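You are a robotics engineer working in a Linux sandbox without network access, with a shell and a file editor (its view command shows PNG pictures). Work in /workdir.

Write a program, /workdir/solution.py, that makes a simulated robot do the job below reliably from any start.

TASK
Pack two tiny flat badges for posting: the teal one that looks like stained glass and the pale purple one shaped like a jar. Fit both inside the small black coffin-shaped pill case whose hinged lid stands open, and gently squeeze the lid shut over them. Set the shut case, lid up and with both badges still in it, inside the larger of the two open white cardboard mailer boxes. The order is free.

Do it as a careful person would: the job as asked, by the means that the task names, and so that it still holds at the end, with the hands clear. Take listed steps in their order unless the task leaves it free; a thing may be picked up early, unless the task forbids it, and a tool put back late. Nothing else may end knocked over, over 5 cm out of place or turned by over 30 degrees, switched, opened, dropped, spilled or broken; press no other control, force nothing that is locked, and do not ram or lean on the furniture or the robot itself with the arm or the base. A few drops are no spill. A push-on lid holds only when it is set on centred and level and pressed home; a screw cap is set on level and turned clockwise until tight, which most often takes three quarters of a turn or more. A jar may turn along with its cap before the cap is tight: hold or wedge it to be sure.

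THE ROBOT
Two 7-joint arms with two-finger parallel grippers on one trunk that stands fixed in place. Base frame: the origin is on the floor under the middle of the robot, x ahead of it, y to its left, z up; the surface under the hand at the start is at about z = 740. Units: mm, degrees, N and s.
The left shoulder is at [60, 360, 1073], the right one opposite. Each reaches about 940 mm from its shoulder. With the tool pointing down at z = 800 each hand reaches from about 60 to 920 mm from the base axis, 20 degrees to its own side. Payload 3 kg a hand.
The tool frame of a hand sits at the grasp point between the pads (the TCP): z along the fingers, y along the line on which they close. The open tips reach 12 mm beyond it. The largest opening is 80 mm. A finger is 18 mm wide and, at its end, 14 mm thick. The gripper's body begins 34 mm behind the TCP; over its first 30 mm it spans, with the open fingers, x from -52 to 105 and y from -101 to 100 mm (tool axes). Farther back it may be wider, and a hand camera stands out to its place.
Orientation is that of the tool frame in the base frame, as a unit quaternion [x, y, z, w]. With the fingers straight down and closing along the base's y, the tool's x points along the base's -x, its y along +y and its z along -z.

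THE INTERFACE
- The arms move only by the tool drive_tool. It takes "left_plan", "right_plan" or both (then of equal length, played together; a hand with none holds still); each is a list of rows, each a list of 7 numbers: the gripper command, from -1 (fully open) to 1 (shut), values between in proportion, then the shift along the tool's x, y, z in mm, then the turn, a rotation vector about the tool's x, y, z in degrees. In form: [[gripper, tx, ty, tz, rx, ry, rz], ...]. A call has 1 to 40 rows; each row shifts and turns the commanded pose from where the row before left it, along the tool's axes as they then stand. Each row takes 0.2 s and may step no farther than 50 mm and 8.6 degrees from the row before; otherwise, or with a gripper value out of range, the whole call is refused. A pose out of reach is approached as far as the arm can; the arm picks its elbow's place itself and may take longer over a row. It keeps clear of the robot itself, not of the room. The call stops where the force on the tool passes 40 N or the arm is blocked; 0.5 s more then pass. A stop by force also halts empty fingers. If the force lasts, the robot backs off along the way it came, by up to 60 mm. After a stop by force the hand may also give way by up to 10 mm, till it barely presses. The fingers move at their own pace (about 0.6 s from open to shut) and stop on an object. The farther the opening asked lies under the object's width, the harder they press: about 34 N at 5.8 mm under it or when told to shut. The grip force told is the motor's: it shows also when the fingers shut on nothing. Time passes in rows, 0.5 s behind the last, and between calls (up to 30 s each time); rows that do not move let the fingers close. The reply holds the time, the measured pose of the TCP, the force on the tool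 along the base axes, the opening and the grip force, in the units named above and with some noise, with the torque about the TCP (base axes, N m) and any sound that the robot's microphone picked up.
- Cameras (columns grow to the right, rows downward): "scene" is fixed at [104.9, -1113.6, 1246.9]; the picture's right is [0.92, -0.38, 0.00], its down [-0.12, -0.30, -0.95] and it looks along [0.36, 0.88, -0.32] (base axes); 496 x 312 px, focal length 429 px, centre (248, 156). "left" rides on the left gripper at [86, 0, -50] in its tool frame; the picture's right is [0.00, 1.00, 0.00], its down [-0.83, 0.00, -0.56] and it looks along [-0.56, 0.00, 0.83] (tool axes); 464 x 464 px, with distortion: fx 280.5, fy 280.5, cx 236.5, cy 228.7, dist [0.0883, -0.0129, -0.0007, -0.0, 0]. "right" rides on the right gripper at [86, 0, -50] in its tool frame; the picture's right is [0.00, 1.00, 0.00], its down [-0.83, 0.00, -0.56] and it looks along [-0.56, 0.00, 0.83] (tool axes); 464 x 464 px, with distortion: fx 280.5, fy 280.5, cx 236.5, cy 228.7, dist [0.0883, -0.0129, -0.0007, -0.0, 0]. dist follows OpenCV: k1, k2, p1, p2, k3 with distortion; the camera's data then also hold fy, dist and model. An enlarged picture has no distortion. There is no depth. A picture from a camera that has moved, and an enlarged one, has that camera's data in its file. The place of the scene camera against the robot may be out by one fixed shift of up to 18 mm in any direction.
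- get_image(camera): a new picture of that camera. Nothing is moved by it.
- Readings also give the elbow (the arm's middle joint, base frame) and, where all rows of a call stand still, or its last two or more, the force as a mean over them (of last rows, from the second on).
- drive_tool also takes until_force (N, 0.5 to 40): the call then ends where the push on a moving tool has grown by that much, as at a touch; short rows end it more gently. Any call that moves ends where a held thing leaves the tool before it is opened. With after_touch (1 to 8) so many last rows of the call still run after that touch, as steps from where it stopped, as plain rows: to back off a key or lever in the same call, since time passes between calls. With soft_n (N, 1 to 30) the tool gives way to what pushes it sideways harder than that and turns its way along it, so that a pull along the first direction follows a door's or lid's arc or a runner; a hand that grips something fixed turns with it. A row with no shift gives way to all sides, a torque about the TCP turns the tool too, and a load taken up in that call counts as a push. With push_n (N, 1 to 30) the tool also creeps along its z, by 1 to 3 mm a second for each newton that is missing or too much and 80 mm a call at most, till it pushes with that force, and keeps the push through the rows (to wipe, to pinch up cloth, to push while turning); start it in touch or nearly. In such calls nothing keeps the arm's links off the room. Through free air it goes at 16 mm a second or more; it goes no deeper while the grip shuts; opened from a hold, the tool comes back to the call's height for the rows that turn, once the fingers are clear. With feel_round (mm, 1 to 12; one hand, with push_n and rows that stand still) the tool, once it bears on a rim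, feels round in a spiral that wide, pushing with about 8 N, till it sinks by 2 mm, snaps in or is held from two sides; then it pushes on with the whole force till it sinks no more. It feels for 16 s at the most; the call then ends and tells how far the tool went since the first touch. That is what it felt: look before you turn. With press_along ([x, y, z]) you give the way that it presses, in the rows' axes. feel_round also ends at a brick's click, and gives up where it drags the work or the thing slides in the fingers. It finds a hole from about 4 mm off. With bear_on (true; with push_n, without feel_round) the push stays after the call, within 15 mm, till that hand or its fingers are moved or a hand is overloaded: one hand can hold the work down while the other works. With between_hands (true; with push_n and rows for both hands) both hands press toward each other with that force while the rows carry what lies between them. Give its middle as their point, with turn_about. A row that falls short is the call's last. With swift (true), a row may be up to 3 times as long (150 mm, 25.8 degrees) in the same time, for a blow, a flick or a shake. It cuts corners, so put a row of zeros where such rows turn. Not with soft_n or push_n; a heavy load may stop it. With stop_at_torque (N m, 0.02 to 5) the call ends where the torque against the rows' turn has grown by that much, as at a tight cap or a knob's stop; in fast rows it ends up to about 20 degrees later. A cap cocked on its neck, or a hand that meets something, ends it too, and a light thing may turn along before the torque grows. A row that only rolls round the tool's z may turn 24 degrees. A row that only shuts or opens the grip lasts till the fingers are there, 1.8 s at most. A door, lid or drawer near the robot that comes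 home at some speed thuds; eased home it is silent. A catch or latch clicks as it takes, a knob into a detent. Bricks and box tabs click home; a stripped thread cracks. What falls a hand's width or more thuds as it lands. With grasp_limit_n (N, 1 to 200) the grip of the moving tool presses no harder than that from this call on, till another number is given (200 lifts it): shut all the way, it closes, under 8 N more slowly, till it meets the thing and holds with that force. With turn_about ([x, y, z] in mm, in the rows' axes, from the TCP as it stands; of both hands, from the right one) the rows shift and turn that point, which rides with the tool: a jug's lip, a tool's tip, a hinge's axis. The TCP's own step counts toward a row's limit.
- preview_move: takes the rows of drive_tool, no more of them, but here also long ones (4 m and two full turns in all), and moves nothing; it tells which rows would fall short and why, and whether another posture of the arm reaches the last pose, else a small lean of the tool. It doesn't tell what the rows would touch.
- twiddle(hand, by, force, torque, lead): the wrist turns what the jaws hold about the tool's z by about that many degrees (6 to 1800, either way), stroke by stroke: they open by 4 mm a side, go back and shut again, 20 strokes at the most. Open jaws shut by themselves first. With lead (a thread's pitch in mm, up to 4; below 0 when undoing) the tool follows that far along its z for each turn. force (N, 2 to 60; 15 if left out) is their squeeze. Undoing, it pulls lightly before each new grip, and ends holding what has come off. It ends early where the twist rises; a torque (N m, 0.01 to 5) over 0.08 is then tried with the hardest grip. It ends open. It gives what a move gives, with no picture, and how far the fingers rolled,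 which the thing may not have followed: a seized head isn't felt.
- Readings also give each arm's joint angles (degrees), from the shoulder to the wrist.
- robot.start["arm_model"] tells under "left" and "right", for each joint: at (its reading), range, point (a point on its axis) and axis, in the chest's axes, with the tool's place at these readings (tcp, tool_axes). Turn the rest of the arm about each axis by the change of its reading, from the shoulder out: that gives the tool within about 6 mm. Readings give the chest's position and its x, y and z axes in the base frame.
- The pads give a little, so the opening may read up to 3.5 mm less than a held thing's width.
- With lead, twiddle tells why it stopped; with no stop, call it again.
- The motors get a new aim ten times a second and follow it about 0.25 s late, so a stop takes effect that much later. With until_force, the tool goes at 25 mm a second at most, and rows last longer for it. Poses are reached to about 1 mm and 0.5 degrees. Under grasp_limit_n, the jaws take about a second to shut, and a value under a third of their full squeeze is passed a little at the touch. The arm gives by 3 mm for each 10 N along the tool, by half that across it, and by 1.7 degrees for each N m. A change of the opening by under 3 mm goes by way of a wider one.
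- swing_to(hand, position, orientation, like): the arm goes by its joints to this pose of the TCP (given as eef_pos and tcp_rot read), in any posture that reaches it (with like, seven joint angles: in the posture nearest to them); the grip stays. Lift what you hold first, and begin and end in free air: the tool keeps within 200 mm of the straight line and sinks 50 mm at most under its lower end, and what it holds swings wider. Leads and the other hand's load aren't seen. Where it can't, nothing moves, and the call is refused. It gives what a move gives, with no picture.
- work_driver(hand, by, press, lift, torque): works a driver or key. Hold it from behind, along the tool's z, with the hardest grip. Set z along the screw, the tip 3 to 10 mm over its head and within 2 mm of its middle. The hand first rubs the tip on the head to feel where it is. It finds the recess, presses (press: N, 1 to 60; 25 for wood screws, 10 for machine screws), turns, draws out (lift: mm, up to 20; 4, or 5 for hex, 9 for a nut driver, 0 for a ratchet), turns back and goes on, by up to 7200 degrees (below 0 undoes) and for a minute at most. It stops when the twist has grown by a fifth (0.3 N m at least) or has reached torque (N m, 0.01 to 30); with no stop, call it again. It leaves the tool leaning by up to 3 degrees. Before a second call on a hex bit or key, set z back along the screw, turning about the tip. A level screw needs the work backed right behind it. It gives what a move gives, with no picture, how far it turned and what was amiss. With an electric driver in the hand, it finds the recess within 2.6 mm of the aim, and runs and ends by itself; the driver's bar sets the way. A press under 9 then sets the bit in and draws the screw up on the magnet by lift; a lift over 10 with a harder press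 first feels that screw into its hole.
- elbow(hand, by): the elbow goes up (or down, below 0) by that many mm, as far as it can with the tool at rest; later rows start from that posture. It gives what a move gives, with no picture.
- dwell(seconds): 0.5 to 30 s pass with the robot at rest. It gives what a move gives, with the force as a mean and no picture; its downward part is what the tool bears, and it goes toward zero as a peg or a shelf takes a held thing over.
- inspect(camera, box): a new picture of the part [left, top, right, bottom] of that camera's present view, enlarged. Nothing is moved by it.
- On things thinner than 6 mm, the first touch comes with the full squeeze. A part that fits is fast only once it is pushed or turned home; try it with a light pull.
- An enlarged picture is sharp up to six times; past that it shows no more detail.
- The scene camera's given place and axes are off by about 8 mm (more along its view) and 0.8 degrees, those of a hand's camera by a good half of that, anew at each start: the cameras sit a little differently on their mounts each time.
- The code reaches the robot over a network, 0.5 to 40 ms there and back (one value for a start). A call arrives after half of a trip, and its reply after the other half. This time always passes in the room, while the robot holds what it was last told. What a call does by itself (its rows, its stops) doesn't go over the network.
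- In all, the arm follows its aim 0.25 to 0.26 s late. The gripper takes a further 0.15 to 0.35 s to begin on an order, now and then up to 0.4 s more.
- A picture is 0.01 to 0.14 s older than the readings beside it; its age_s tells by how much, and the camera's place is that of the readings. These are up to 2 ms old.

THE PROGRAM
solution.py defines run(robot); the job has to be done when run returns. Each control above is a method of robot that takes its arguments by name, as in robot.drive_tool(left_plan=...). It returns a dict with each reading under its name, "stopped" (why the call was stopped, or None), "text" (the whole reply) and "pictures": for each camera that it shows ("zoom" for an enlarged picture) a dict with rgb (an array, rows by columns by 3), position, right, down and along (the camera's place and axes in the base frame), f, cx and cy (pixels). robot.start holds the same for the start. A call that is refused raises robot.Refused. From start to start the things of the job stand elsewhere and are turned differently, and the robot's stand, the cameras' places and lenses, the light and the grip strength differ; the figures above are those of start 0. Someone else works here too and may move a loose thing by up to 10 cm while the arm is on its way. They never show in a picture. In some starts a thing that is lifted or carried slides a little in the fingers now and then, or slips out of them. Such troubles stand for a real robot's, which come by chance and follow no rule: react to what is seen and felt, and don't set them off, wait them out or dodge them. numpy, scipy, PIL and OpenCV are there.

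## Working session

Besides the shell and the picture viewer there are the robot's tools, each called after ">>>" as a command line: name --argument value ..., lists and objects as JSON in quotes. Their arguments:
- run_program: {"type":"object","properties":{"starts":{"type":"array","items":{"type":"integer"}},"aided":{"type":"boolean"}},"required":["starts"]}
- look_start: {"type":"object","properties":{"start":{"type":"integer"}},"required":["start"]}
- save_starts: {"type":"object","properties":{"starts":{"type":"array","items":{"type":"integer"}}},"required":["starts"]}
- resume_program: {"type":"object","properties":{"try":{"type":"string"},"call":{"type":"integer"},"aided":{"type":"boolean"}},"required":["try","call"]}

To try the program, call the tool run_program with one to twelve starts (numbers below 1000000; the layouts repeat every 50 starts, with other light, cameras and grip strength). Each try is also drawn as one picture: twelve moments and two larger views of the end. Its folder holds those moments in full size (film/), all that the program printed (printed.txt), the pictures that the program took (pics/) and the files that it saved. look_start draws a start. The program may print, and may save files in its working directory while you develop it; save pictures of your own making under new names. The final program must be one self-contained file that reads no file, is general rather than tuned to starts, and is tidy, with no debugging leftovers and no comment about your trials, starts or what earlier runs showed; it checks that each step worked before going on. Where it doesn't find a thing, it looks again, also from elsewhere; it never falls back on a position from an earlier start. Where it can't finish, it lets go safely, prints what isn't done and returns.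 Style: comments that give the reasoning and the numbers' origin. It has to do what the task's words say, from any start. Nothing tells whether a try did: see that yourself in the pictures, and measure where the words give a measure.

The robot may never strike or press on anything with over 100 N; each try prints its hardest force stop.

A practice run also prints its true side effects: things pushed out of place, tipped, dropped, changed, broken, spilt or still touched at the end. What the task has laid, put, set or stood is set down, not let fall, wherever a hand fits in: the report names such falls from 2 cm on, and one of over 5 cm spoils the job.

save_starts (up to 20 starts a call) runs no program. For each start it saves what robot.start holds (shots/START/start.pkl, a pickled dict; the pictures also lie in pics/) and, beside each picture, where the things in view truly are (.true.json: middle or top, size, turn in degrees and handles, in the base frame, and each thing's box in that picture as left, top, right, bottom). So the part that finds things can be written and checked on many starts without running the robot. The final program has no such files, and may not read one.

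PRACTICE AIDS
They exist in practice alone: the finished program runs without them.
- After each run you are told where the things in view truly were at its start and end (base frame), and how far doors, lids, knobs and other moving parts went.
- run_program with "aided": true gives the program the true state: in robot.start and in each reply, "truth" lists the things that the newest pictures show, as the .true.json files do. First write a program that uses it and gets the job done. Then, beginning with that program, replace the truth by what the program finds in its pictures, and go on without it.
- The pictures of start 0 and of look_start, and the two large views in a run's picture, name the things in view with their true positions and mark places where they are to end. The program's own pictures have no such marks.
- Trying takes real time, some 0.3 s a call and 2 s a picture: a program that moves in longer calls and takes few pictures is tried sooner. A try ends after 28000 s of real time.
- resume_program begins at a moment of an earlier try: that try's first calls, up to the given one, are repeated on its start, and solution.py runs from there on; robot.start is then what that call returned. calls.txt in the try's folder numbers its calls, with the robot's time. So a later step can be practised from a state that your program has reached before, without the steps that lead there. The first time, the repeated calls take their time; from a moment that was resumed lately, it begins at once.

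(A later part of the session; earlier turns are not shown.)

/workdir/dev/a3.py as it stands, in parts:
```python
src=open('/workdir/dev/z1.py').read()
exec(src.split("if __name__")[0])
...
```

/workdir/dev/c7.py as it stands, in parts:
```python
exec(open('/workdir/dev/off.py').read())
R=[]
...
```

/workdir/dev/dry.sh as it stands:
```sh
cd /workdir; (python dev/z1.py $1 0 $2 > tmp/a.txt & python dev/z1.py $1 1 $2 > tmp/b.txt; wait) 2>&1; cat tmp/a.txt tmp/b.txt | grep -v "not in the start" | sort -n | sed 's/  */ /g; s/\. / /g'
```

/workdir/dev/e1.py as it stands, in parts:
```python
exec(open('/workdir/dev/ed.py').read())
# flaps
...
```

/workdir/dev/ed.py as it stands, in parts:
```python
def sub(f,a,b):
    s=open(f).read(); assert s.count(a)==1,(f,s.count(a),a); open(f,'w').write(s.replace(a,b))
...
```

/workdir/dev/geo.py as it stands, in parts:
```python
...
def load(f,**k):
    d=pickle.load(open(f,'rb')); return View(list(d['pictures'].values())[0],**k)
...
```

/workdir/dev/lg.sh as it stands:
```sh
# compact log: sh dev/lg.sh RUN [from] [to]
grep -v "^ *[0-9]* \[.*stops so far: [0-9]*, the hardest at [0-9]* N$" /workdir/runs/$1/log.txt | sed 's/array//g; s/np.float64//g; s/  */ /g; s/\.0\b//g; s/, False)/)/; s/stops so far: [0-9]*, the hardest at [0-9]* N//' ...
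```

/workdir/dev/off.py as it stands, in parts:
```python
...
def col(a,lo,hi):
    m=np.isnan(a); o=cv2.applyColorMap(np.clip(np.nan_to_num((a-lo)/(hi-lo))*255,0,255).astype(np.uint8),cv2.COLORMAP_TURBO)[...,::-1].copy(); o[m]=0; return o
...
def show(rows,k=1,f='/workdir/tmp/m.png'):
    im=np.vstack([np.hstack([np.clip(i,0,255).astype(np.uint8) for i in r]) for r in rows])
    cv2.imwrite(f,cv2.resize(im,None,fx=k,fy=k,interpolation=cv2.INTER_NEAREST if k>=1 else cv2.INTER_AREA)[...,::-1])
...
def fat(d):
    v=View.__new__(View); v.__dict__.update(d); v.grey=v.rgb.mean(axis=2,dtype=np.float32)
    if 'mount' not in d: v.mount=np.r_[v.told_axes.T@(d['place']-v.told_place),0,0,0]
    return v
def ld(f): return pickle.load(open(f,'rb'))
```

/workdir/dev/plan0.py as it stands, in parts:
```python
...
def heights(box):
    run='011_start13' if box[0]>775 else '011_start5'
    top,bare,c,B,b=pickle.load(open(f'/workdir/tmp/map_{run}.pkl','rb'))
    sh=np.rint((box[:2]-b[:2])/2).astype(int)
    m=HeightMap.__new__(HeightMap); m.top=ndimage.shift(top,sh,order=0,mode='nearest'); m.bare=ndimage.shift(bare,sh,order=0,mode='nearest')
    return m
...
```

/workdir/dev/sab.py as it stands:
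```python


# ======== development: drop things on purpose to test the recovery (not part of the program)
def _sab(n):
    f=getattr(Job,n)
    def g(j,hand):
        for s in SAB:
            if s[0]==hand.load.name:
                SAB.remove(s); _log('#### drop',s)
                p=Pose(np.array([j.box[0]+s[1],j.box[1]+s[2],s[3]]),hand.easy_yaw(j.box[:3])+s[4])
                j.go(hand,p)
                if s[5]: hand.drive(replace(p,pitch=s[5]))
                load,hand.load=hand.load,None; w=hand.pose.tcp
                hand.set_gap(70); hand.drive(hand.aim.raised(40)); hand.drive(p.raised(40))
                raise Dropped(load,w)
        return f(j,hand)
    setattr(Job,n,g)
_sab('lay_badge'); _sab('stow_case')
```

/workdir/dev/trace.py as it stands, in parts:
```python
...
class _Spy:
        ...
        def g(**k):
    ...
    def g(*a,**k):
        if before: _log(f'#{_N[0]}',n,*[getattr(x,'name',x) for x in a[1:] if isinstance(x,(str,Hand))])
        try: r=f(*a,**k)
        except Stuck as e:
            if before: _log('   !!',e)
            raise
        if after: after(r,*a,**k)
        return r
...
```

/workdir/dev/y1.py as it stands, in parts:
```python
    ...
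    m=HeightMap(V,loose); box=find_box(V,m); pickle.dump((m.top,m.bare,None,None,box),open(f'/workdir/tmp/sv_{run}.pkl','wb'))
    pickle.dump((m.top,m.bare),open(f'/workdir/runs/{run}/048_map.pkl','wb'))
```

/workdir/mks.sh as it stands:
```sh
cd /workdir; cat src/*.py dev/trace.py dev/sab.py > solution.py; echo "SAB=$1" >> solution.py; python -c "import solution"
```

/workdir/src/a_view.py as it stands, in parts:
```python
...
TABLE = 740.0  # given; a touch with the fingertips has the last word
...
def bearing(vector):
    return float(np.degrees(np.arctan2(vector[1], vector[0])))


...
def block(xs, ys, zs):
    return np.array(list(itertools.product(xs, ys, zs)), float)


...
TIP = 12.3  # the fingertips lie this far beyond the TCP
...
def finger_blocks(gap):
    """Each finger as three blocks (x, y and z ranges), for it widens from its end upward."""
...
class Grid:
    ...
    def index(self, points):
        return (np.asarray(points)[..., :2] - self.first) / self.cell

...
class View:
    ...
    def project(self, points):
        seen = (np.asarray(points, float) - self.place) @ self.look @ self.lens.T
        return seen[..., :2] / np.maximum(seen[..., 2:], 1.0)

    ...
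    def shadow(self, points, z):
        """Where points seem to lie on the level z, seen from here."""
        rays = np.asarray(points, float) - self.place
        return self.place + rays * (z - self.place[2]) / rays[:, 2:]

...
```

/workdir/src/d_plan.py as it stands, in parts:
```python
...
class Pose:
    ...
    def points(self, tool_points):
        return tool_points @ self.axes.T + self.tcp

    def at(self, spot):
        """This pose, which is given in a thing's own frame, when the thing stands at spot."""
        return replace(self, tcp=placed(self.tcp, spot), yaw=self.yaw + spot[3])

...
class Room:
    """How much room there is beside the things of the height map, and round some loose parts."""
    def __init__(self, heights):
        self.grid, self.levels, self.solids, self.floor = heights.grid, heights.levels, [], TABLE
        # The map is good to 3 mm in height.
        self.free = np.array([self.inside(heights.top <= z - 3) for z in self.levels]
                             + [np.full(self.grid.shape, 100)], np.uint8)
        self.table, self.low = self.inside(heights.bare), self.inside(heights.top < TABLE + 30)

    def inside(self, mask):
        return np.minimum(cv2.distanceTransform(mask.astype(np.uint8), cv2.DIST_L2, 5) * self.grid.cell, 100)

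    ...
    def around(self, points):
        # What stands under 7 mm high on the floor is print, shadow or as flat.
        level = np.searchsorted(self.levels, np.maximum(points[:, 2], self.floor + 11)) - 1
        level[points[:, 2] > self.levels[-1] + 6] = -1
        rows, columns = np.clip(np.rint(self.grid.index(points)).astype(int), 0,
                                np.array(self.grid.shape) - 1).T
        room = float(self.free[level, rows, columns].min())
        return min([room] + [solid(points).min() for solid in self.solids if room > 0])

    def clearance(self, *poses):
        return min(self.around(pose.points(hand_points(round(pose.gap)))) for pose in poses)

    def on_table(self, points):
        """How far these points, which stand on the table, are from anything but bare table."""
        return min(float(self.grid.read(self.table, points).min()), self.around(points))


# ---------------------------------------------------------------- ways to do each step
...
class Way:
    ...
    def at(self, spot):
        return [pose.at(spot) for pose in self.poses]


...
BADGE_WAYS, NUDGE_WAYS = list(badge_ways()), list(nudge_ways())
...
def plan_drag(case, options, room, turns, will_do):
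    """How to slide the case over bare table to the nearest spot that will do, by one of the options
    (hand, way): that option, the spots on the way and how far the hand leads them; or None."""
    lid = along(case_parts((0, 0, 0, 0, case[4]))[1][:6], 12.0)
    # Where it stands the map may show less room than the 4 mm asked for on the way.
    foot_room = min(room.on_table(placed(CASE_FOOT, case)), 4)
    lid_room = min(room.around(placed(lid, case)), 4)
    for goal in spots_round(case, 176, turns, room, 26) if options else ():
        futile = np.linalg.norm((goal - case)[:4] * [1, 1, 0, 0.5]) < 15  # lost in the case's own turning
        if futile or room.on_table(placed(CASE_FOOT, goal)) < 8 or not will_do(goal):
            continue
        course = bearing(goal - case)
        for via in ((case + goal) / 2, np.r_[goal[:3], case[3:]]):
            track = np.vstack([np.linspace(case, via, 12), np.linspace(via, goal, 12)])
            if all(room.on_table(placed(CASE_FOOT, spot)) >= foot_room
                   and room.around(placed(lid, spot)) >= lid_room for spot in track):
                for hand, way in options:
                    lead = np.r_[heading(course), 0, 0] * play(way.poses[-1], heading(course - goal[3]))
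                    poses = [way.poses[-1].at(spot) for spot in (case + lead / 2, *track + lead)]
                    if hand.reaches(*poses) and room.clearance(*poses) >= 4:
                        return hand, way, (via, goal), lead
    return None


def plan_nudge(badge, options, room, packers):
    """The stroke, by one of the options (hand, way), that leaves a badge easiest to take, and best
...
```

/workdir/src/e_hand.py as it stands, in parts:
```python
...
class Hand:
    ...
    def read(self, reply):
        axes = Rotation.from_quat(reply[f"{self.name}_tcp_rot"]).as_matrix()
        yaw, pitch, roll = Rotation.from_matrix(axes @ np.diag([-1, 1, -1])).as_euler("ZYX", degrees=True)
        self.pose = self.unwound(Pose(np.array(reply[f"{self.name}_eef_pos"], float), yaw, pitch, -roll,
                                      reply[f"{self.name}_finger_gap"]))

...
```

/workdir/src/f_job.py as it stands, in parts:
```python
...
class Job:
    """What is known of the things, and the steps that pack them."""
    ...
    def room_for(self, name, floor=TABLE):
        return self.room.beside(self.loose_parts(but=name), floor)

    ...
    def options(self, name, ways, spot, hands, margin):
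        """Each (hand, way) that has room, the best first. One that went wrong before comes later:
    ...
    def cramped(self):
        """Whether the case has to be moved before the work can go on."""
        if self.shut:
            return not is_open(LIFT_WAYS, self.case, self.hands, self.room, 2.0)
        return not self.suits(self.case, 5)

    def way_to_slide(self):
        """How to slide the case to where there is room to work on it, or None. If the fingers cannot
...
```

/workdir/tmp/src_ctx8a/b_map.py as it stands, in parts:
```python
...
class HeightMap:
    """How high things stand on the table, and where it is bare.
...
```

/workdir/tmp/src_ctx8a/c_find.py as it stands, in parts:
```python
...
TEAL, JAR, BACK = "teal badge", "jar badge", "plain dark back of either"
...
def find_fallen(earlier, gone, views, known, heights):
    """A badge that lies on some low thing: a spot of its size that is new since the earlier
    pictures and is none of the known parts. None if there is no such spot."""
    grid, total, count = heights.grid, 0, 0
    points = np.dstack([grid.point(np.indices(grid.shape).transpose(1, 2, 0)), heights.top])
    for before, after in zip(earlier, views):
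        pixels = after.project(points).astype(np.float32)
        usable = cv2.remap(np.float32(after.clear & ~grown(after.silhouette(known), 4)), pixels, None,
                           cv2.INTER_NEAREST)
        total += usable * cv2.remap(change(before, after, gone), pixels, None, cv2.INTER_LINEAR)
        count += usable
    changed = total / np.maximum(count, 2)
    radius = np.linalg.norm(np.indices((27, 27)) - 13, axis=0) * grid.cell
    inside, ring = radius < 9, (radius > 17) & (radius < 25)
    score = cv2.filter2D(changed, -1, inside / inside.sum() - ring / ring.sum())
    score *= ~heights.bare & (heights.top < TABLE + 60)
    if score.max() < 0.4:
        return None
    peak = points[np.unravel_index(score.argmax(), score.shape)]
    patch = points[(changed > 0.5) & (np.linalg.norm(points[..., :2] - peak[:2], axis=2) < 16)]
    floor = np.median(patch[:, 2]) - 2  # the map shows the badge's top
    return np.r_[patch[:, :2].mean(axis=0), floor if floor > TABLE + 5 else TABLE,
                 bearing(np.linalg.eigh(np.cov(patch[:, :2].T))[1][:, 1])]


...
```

```bash
cd /workdir; sh mks.sh "[(CASE,-88,255,815,-43,0)]"
```

```text
(no output)
```

>>> run_program --starts '[225,226]' --aided true

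```text
start 225: the program ran to its end; ended at 330 s after 198 calls; force stops 0; side effects: none; picture: runs/030_start225/film.png
truly, at the start (base frame, mm): stained glass badge middle [465.0, -393.0, 741.0], turned -132.0 degrees; hinged pill case middle [607.0, 129.0, 748.0], turned 129.0 degrees; skull jar badge middle [350.0, -107.0, 741.0], turned -152.0 degrees; pill case lid middle [627.0, 105.0, 772.0], turned to 115.0 degrees (shut 0.0, open 115.0); large white mailer box top [700.0, -161.0, 762.0], turned -132.0 degrees; right dust flap of the large white mailer box middle [637.0, -227.0, 844.0], turned to 125.0 degrees (shut 0.0, open 200.0); lid of the large white mailer box middle [622.0, -90.0, 817.0], turned to 192.4 degrees (shut 0.0, open 205.0); tuck of the large white mailer box middle [578.0, -50.0, 806.0], turned to 86.0 degrees (shut 0.0, open 90.0); large white mailer box middle [700.0, -161.0, 794.0], turned -132.0 degrees; pen button middle [479.0, 247.0, 746.0], slid to -0.0 (shut 0.0, open 5.0); bookmark middle [435.0, 223.0, 745.0], turned -90.0 degrees; left dust flap of the large white mailer box middle [754.0, -99.0, 848.0], turned to 96.0 degrees (shut 0.0, open 200.0); sealed tube of pins middle [586.0, 267.0, 756.0], turned -65.0 degrees; heart box lid middle [370.0, 81.0, 786.0], turned -90.0 degrees; plush bat middle [677.0, 236.0, 793.0]; skull charm middle [471.0, 285.0, 743.0], turned -90.0 degrees
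truly, at the end (base frame, mm): hinged pill case middle [704.0, -153.0, 770.0], turned 154.0 degrees; pill case lid middle [704.0, -155.0, 781.0], turned to -0.0 degrees (shut 0.0, open 115.0); coffin box lid middle [409.0, 398.0, 782.0], turned -90.0 degrees; printed zip pouch middle [405.0, 556.0, 756.0], its own corners [[348.0, 641.0, 753.0], [320.0, 480.0, 754.0], [498.0, 451.0, 759.0], [507.0, 683.0, 757.0]], 97% lying open; coffin box middle [409.0, 398.0, 759.0], turned -90.0 degrees; key ring middle [454.0, -556.0, 742.0], turned to 0.0 degrees (shut -80.0, open 80.0); cat keychain middle [401.0, -548.0, 742.0], turned -90.0 degrees; potion bottle ornament middle [547.0, 428.0, 748.0], turned -90.0 degrees; ghost earrings on card middle [385.0, 343.0, 747.0], turned -90.0 degrees; oval ghost plaque middle [420.0, -750.0, 742.0], turned -90.0 degrees; potion bottle ornament middle [553.0, 444.0, 744.0], turned -90.0 degrees; rag doll charm middle [492.0, 353.0, 747.0], turned -90.0 degrees; skeleton leg middle [538.0, 361.0, 754.0], turned to -15.0 degrees (shut -45.0, open 45.0); potion bottle ornament middle [585.0, 432.0, 746.0], turned -90.0 degrees; skeleton hand on backing card middle [563.0, 565.0, 743.0], turned -90.0 degrees; postal scale tare button middle [614.0, -605.0, 759.0], slid to -0.0 (shut 0.0, open 2.0)
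truly, parts that move: pill case lid turns from 0 (shut) to 115 (open) degrees: 115 at the start, 0 to 115 on the way, -0 at the end; right dust flap of the large white mailer box turns from 0 (shut) to 200 (open) degrees: 125 at the start, 125 to 125 on the way, 125 at the end; lid of the large white mailer box turns from 0 (shut) to 205 (open) degrees: 192.4 at the start, 192.4 to 192.5 on the way, 192.5 at the end; tuck of the large white mailer box turns from 0 (shut) to 90 (open) degrees: 86 at the start, 86 to 86 on the way, 86 at the end; pen button slides from 0 (shut) to 5 (open) mm: -0 at the start, -0 to -0 on the way, -0 at the end; left dust flap of the large white mailer box turns from 0 (shut) to 200 (open) degrees: 96 at the start, 96 to 96 on the way, 96 at the end; key ring turns from -80 (shut) to 80 (open) degrees: -0.1 at the start, -0.1 to 0 on the way, 0 at the end; skeleton leg turns from -45 (shut) to 45 (open) degrees: 9.3 at the start, -15 to 9.3 on the way, -15 at the end
Setback: the pill case slipped out of the fingers.
Setback: the pill case slipped out of the fingers.
Done.

start 226: the program ran to its end; ended at 660 s after 377 calls; force stops 1, the hardest at 40 N; side effects: none; picture: runs/030_start226/film.png
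truly, at the start (base frame, mm): stained glass badge middle [381.0, -193.0, 741.0], turned -141.0 degrees; hinged pill case middle [637.0, 112.0, 748.0], turned -176.0 degrees; skull jar badge middle [543.0, 117.0, 741.0], turned 2.0 degrees; pill case lid middle [668.0, 115.0, 772.0], turned to 115.0 degrees (shut 0.0, open 115.0); large white mailer box top [750.0, -161.0, 762.0], turned -132.0 degrees; right dust flap of the large white mailer box middle [687.0, -227.0, 844.0], turned to 125.0 degrees (shut 0.0, open 200.0); lid of the large white mailer box middle [672.0, -90.0, 817.0], turned to 192.4 degrees (shut 0.0, open 205.0); tuck of the large white mailer box middle [628.0, -50.0, 806.0], turned to 86.0 degrees (shut 0.0, open 90.0); left dust flap of the large white mailer box middle [804.0, -99.0, 848.0], turned to 96.0 degrees (shut 0.0, open 200.0); large white mailer box middle [750.0, -161.0, 794.0], turned -132.0 degrees; pen button middle [529.0, 247.0, 746.0], slid to -0.0 (shut 0.0, open 5.0); bookmark middle [485.0, 223.0, 745.0], turned -90.0 degrees; heart box lid middle [420.0, 81.0, 786.0], turned -90.0 degrees; gridded measuring board middle [714.0, -135.0, 752.0], turned -85.0 degrees; spider pen middle [456.0, 252.0, 747.0], turned -95.0 degrees; key ring middle [448.0, 190.0, 742.0], turned to -0.1 degrees (shut -80.0, open 80.0)
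truly, at the end (base frame, mm): stained glass badge middle [628.0, 116.0, 744.0], turned 166.0 degrees; hinged pill case middle [627.0, 121.0, 748.0], turned 179.0 degrees; skull jar badge middle [570.0, 169.0, 741.0], turned 5.0 degrees; pill case lid middle [658.0, 121.0, 772.0], turned to 115.0 degrees (shut 0.0, open 115.0); coffin box lid middle [459.0, 398.0, 782.0], turned -90.0 degrees; printed zip pouch middle [455.0, 556.0, 756.0], its own corners [[398.0, 641.0, 753.0], [370.0, 480.0, 754.0], [548.0, 451.0, 759.0], [557.0, 683.0, 757.0]], 97% lying open; coffin box middle [459.0, 398.0, 759.0], turned -90.0 degrees; cat keychain middle [451.0, -548.0, 742.0], turned -90.0 degrees; key ring middle [504.0, -556.0, 742.0], turned to 0.0 degrees (shut -80.0, open 80.0); ghost earrings on card middle [435.0, 343.0, 747.0], turned -90.0 degrees; oval ghost plaque middle [470.0, -750.0, 742.0], turned -90.0 degrees; rag doll charm middle [542.0, 353.0, 747.0], turned -90.0 degrees; potion bottle ornament middle [597.0, 428.0, 748.0], turned -90.0 degrees; potion bottle ornament middle [603.0, 444.0, 744.0], turned -90.0 degrees; sticky note pack middle [460.0, 296.0, 744.0], turned -90.0 degrees; skeleton leg middle [588.0, 361.0, 754.0], turned to -15.0 degrees (shut -45.0, open 45.0)
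truly, parts that move: pill case lid turns from 0 (shut) to 115 (open) degrees: 115 at the start, 115 to 115 on the way, 115 at the end; right dust flap of the large white mailer box turns from 0 (shut) to 200 (open) degrees: 125 at the start, 125 to 125 on the way, 125 at the end; lid of the large white mailer box turns from 0 (shut) to 205 (open) degrees: 192.4 at the start, 192.4 to 192.4 on the way, 192.4 at the end; tuck of the large white mailer box turns from 0 (shut) to 90 (open) degrees: 86 at the start, 86 to 86 on the way, 86 at the end; left dust flap of the large white mailer box turns from 0 (shut) to 200 (open) degrees: 96 at the start, 96 to 96 on the way, 96 at the end; pen button slides from 0 (shut) to 5 (open) mm: -0 at the start, -0 to -0 on the way, -0 at the end; key ring turns from -80 (shut) to 80 (open) degrees: -0.1 at the start, -0.1 to 0 on the way, 0 at the end; skeleton leg turns from -45 (shut) to 45 (open) degrees: -15 at the start, -15 to 9.3 on the way, -15 at the end
Setback: the jar badge is no longer under the hand.
Setback: the right hand met something at [569. 171. 758.].
Setback: the right hand met something at [568. 170. 758.].
Setback: the right hand met something at [572. 170. 758.].
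Setback: the right hand met something at [569. 172. 758.].
Setback: the right hand met something at [572. 170. 758.].
Setback: the right hand met something at [569. 170. 758.].
Setback: the right hand met something at [573. 169. 758.].
Setback: the right hand met something at [569. 171. 758.].
Setback: the right hand met something at [572. 170. 758.].
Setback: the right hand met something at [569. 170. 758.].
Setback: the right hand met something at [572. 170. 758.].
Setback: the right hand met something at [569. 171. 758.].
Setback: the right hand met something at [571. 169. 759.].
Setback: the right hand met something at [570. 170. 758.].
Setback: the right hand met something at [569. 170. 758.].
Not done: the jar badge was not found; the jar badge is not in the case; the lid is not shut; the case is not in the mailer.
```

```bash
cd /workdir; sh dev/lg.sh 030_start225 | grep -v level | sed -n '/#### drop/,$p'; echo =====; sh dev/lg.sh 030_start226 | grep -v level | sed -n 14,62p; grep -n "40 N" runs/030_start226/moves.txt | head -2 | cut -c1-260; ls runs/030_start226 | head -40 | tr '\n' ' '
```

```text
#### drop ('pill case', -88, 255, 815, -43, 0)
#147 look_round pill case
 in box False ([616, 101, 748], 128, 0, -0)
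 in box False ([616, 101, 748], 128, 0, -0)
 in box False ([616, 101, 748], 128, 0, -0)
 158 sight pill case [616.8 100.3 740. 121.3 0. ] 0.88 ([616, 101, 748], 128, 0, -0)
 drag ('right', 0, 0, 0, 0, ([616.8, 132.3, 740. , 121.3, 0. ]), ([0., 0.]))
#158 slide_case right
 163 sight pill case [617.2 99.2 740. 121.9 0. ] 0.96 ([616, 101, 748], 128, 0, -0)
 167 [614, 96.3, 774.3] 0.1 stopped in row 12 (rig..touch
 171 sight pill case [617.6 132.8 740. 121.5 0. ] 0.98 ([616, 134, 748], 128, 0, -0)
#171 lift_case
 way right -99 0 0 58 14
 174 sight pill case [616.4 131.6 740. 121.3 0. ] 0.93 ([616, 134, 748], 128, 0, -0)
 grip [613.5 127.5 762.1] 39.9
#181 stow_case right
 185 box (([ 700.3, -161.8, 759.6, 47.8]), (0.9285714285714286))
 slid 0
 187 box (([ 700.6, -161.8, 761.1, 47.8]), (0.85))
 slid 0
 190 [705, -157.3, 798] 39.9 stopped in row 17 (rig..touch
 in box True ([704, -153, 770], 154, 0, -0)
=====
#72 lay_badge right
 way right 178 0 0 26 23
 75 sight pill case [628.1 121.5 740. 172.6 115. ] 1 ([627, 121, 748], 179, 0, 115)
 slid 1
 79 [628.3, 115.8, 755.4] 18.2 stopped in row 23 (rig..touch
 83 sight pill case [628.4 121.5 740. 172.5 115. ] 1 ([627, 121, 748], 179, 0, 115)
 lies_in True ([628, 116, 744], 166, 0)
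#83 pick_badge jar badge right
 86 sight jar badge [545. 117.3 740. -11.3] ([543, 117, 741], 2, 0)
 !! the jar badge is no longer under the hand
#88 look_round jar badge
 lies_in False ([570, 169, 741], 5, 0)
 lies_in False ([570, 169, 741], 5, 0)
 lies_in False ([570, 169, 741], 5, 0)
 99 sight jar badge [569.3 169.2 740. -3.9] ([570, 169, 741], 5, 0)
#99 pick_badge jar badge right
 104 sight jar badge [568.8 169.9 740. -3.9] ([570, 169, 741], 5, 0)
 way 0 0 38
 107 [569.4, 170.6, 758.4] 38.3 stopped in row 7 (righ..touch
 !! the right hand met something at [569. 171. 758.]
#107 look_round jar badge
 lies_in False ([570, 169, 741], 5, 0)
 lies_in False ([570, 169, 741], 5, 0)
 lies_in False ([570, 169, 741], 5, 0)
 118 sight jar badge [569.6 169.9 740. -7.9] ([570, 169, 741], 5, 0)
#118 pick_badge jar badge right
 123 sight jar badge [568.8 170.2 740. -7.9] ([570, 169, 741], 5, 0)
 way 0 0 38
 126 [568.3, 169.7, 758.1] 38 stopped in row 7 (righ..touch
 !! the right hand met something at [568. 170. 758.]
#126 look_round jar badge
 lies_in False ([570, 169, 741], 5, 0)
 lies_in False ([570, 169, 741], 5, 0)
 lies_in False ([570, 169, 741], 5, 0)
 137 sight jar badge [569.9 170. 740. -3.9] ([570, 169, 741], 5, 0)
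#137 pick_badge jar badge right
 142 sight jar badge [571.9 169.9 740. -3.9] ([570, 169, 741], 5, 0)
 way 180 0 38
 145 [571.7, 170.4, 758.4] 37.6 stopped in row 7 (righ..touch
 !! the right hand met something at [572. 170. 758.]
#145 look_round jar badge
 lies_in False ([570, 169, 741], 5, 0)
 lies_in False ([570, 169, 741], 5, 0)
 lies_in False ([570, 169, 741], 5, 0)
 156 sight jar badge [569.8 169.5 740. -7.8] ([570, 169, 741], 5, 0)
#156 pick_badge jar badge right
 161 sight jar badge [568.4 170.6 740. -7.8] ([570, 169, 741], 5, 0)
 way 0 0 38
 164 [568.6, 171.9, 758] 38 stopped in row 7 (righ..touch
42:68 105.1 r 26 [381.4, -192.6, 752.3] 37.4 0.1 [0.4, -0.5, -0.1] stopped in row 11 (right hand): the force on the tool passed its limit at 40 N (the readings are from after the stop); the commanded pose is now the measured one
048_map.pkl 048_survey.pkl 051_sight.pkl 061_sight.pkl 064_sight.pkl 075_sight.pkl 077_slid.pkl 083_sight.pkl 086_sight.pkl 099_sight.pkl 104_sight.pkl 118_sight.pkl 123_sight.pkl 137_sight.pkl 142_sight.pkl 156_sight.pkl 161_sight.pkl 175_sight.pkl 180_sight.pkl 194_sight.pkl 199_sight.pkl 213_sight.pkl 218_sight.pkl 232_sight.pkl 237_sight.pkl 251_sight.pkl 256_sight.pkl 270_sight.pkl 275_sight.pkl 289_sight.pkl 294_sight.pkl 308_sight.pkl 313_sight.pkl 327_sight.pkl 332_sight.pkl 346_sight.pkl 351_sight.pkl 365_sight.pkl 370_sight.pkl calls.txt 
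```

```bash
cd /workdir; cat > dev/c8.py <<'E'
exec(open('/workdir/dev/off.py').read())
run='030_start226'
top,bare=ld(f'runs/{run}/048_map.pkl'); g=HeightMap.grid
name,vs,near,r,t=ld(f'runs/{run}/104_sight.pkl'); v=fat(vs[0])
name,vs,near,r,t=ld(f'runs/{run}/142_sight.pkl'); w=fat(vs[0])
im=col(top,735,770); im[bare]=90; k=6
im=cv2.resize(im,None,fx=k,fy=k,interpolation=cv2.INTER_NEAREST)
pose=BADGE_WAYS[0].at(r)[0]
for b in finger_blocks(38)[::3]: cv2.polylines(im,[cv2.convexHull(np.rint((g.index(pose.points(block(*b)))[:,::-1]+.5)*k).astype(np.int32))],True,(255,255,255),1)
i,j=(g.index(r[:2])*k).astype(int)
def fing(v):
    o=v.rgb.copy()
    for b in finger_blocks(38)[::3]: cv2.polylines(o,[cv2.convexHull(np.rint(v.project(pose.points(block(b[0],b[1],[TIP])))).astype(np.int32))],True,(0,255,0),1)
    return o
show([[fing(v),fing(w),im[i-232:i+232,j-232:j+232][::-1,::-1]]])
E
python dev/c8.py
```

```text
(no output)
```

View /workdir/tmp/m.png

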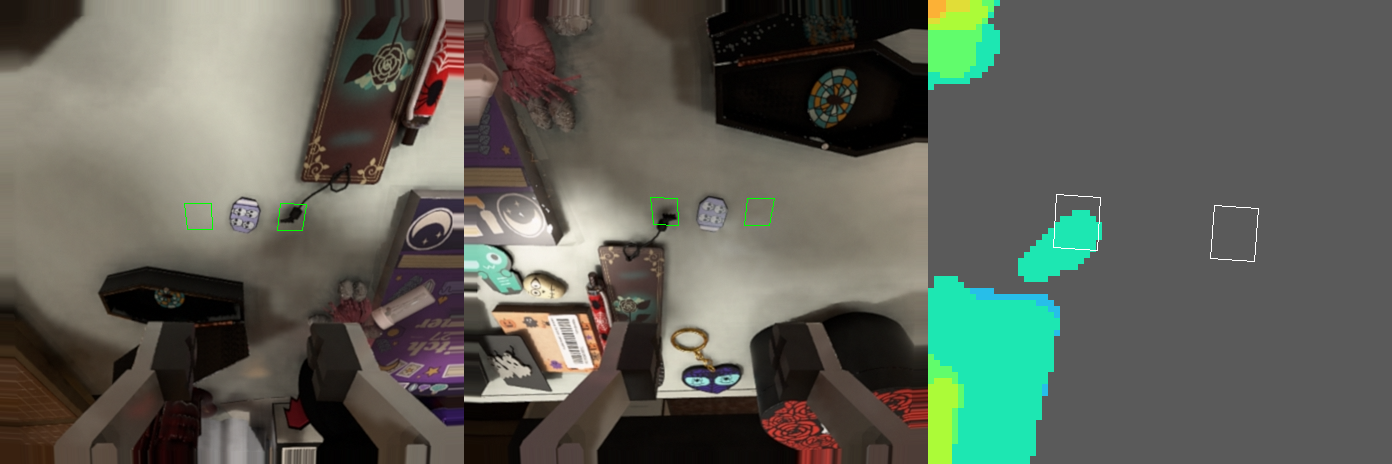

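```bash
cd /workdir; for m in badge corner; do timeout 280 sh dev/dry.sh $m > tmp/before_$m.txt; echo $m $(grep -c " ok " tmp/before_$m.txt) ok $(grep -c FAIL tmp/before_$m.txt) fail $(grep -o NUDGE tmp/before_$m.txt | wc -l) nudges; done
```

```text
badge 40 ok 0 fail 14 nudges
corner 37 ok 3 fail 36 nudges
```

```bash
cd /workdir; cat > tmp/e.py <<'E'
exec(open('/workdir/dev/ed.py').read())
sub(D,'''        # What stands under 7 mm high on the floor is print, shadow or as flat.
        level = np.searchsorted(self.levels, np.maximum(points[:, 2], self.floor + 11)) - 1
        level[points[:, 2] > self.levels[-1] + 6] = -1
''','''        # The map cannot tell what is under 7 mm high from print or shadow. Only what comes
        # right down to the table has to keep off all of that.
        level = np.searchsorted(self.levels, np.maximum(points[:, 2], self.floor + 11)) - 1
        level[points[:, 2] > self.levels[-1] + 6] = -1
        level[points[:, 2] < TABLE + 2.8] = 0
''')
sub(D,'''        self.table, self.low = self.inside(heights.bare), self.inside(heights.top < TABLE + 30)
''','''        self.table, self.low = self.inside(heights.bare), self.inside(heights.top < TABLE + 30)
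        self.free[0] = self.table
''')
sub(D,'''    def on_table(self, points):
        """How far these points, which stand on the table, are from anything but bare table."""
        return min(float(self.grid.read(self.table, points).min()), self.around(points))

''','')
for f in (D,F):
    s=open(f).read().replace('.on_table(','.around('); open(f,'w').write(s)
sub(C,'''    floor = np.median(patch[:, 2]) - 2  # the map shows the badge's top
    return np.r_[patch[:, :2].mean(axis=0), floor if floor > TABLE + 5 else TABLE,
                 bearing(np.linalg.eigh(np.cov(patch[:, :2].T))[1][:, 1])]''','''    floor = max(np.median(patch[:, 2]) - 2, TABLE + 3)  # the map shows the badge's top
    return np.r_[patch[:, :2].mean(axis=0), floor, bearing(np.linalg.eigh(np.cov(patch[:, :2].T))[1][:, 1])]''')
s=open('/workdir/dev/z1.py').read().replace('.on_table(','.around('); open('/workdir/dev/z1.py','w').write(s)
E
python tmp/e.py; grep -n "^$" -c src/d_plan.py; sed -n '/def clearance/,/ways to do/p' src/d_plan.py; sh mk.sh
for m in badge corner plain; do timeout 185 sh dev/dry.sh $m > tmp/after_$m.txt; echo $m $(grep -c " ok " tmp/after_$m.txt) ok $(grep -c FAIL tmp/after_$m.txt) fail $(grep -o NUDGE tmp/after_$m.txt | wc -l) nudges; done; grep FAIL tmp/before_corner.txt tmp/after_*.txt | cut -c1-200
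```

```text
75
    def clearance(self, *poses):
        return min(self.around(pose.points(hand_points(round(pose.gap)))) for pose in poses)


# ---------------------------------------------------------------- ways to do each step
1849 solution.py
badge 40 ok 0 fail 19 nudges
corner 37 ok 3 fail 55 nudges
plain 40 ok 0 fail 15 nudges
tmp/before_corner.txt:21 FAIL [545 153 -26.] 15s cage24+2 NUDGER8/0 NUDGER16/12 cage16+2 NUDGER0/25 cage25+2 pickR4 layR36 !no nudge@641,63 d14 survey !no nudge@641,63 d14 survey
tmp/before_corner.txt:26 FAIL [ 637 112 -183.] 1s hook18+10 pickR8 layR19 !no nudge@627,15 d16 survey !no nudge@627,15 d16 survey
tmp/before_corner.txt:31 FAIL [691 169 -18.] 1s hook72+7 cage16+1 pickR12 layR25 !no nudge@613,63 d14 survey !no nudge@613,63 d14 survey
tmp/after_corner.txt:21 FAIL [545 153 -26.] 14s cage24+2 NUDGER8/0 NUDGER16/12 cage16+2 NUDGER0/25 cage25+2 pickR4 layR36 !no nudge@641,63 d14 survey !no nudge@641,63 d14 survey
tmp/after_corner.txt:26 FAIL [ 637 112 -183.] 1s hook18+10 pickR8 layR19 !no nudge@627,15 d16 survey !no nudge@627,15 d16 survey
tmp/after_corner.txt:31 FAIL [691 169 -18.] 1s hook72+7 cage16+1 pickR12 layR25 !no nudge@613,63 d14 survey !no nudge@613,63 d14 survey
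```

```bash
cd /workdir; cat > dev/c9.py <<'E'
exec(open('/workdir/dev/off.py').read())
top,bare=ld('runs/030_start226/048_map.pkl')
j=Job(types.SimpleNamespace(start=pickle.load(open('/workdir/shots/3/start.pkl','rb'))))
j.room=Room(types.SimpleNamespace(top=top,bare=bare,grid=HeightMap.grid,levels=HeightMap.levels)); j.case=np.array([628.4,121.5,740,172.5,115]); j.loose={JAR:np.array([569.3,169.2,740,-3.9])}
b=j.loose[JAR]
print(j.cramped(),[(h.name,w.poses[0].yaw,w.poses[0].gap) for h,w in j.options(JAR,BADGE_WAYS,b,j.hands,3.)])
p=plan_nudge(b,j.options(JAR,NUDGE_WAYS,b,j.hands,2.0)[:24],j.room_for(JAR),j.hands); print(p and (p[0].name,p[1].poses[0],p[2])); print(j.way_to_slide() and j.way_to_slide()[3:])
E
python dev/c9.py; cp -r src tmp/src_ctx8b
```

```text
False []
('right', Pose(tcp=array([ 0.74, -0.43, 15.38]), yaw=330, pitch=4, roll=0.0, gap=0), array([545.3, 145.2, 740. ,   8.1]))
((array([628.4, 129.5, 740. , 172.5, 115. ]), array([628.4, 137.5, 740. , 172.5, 115. ])), array([0. , 7.5, 0. , 0. , 0. ]))
```

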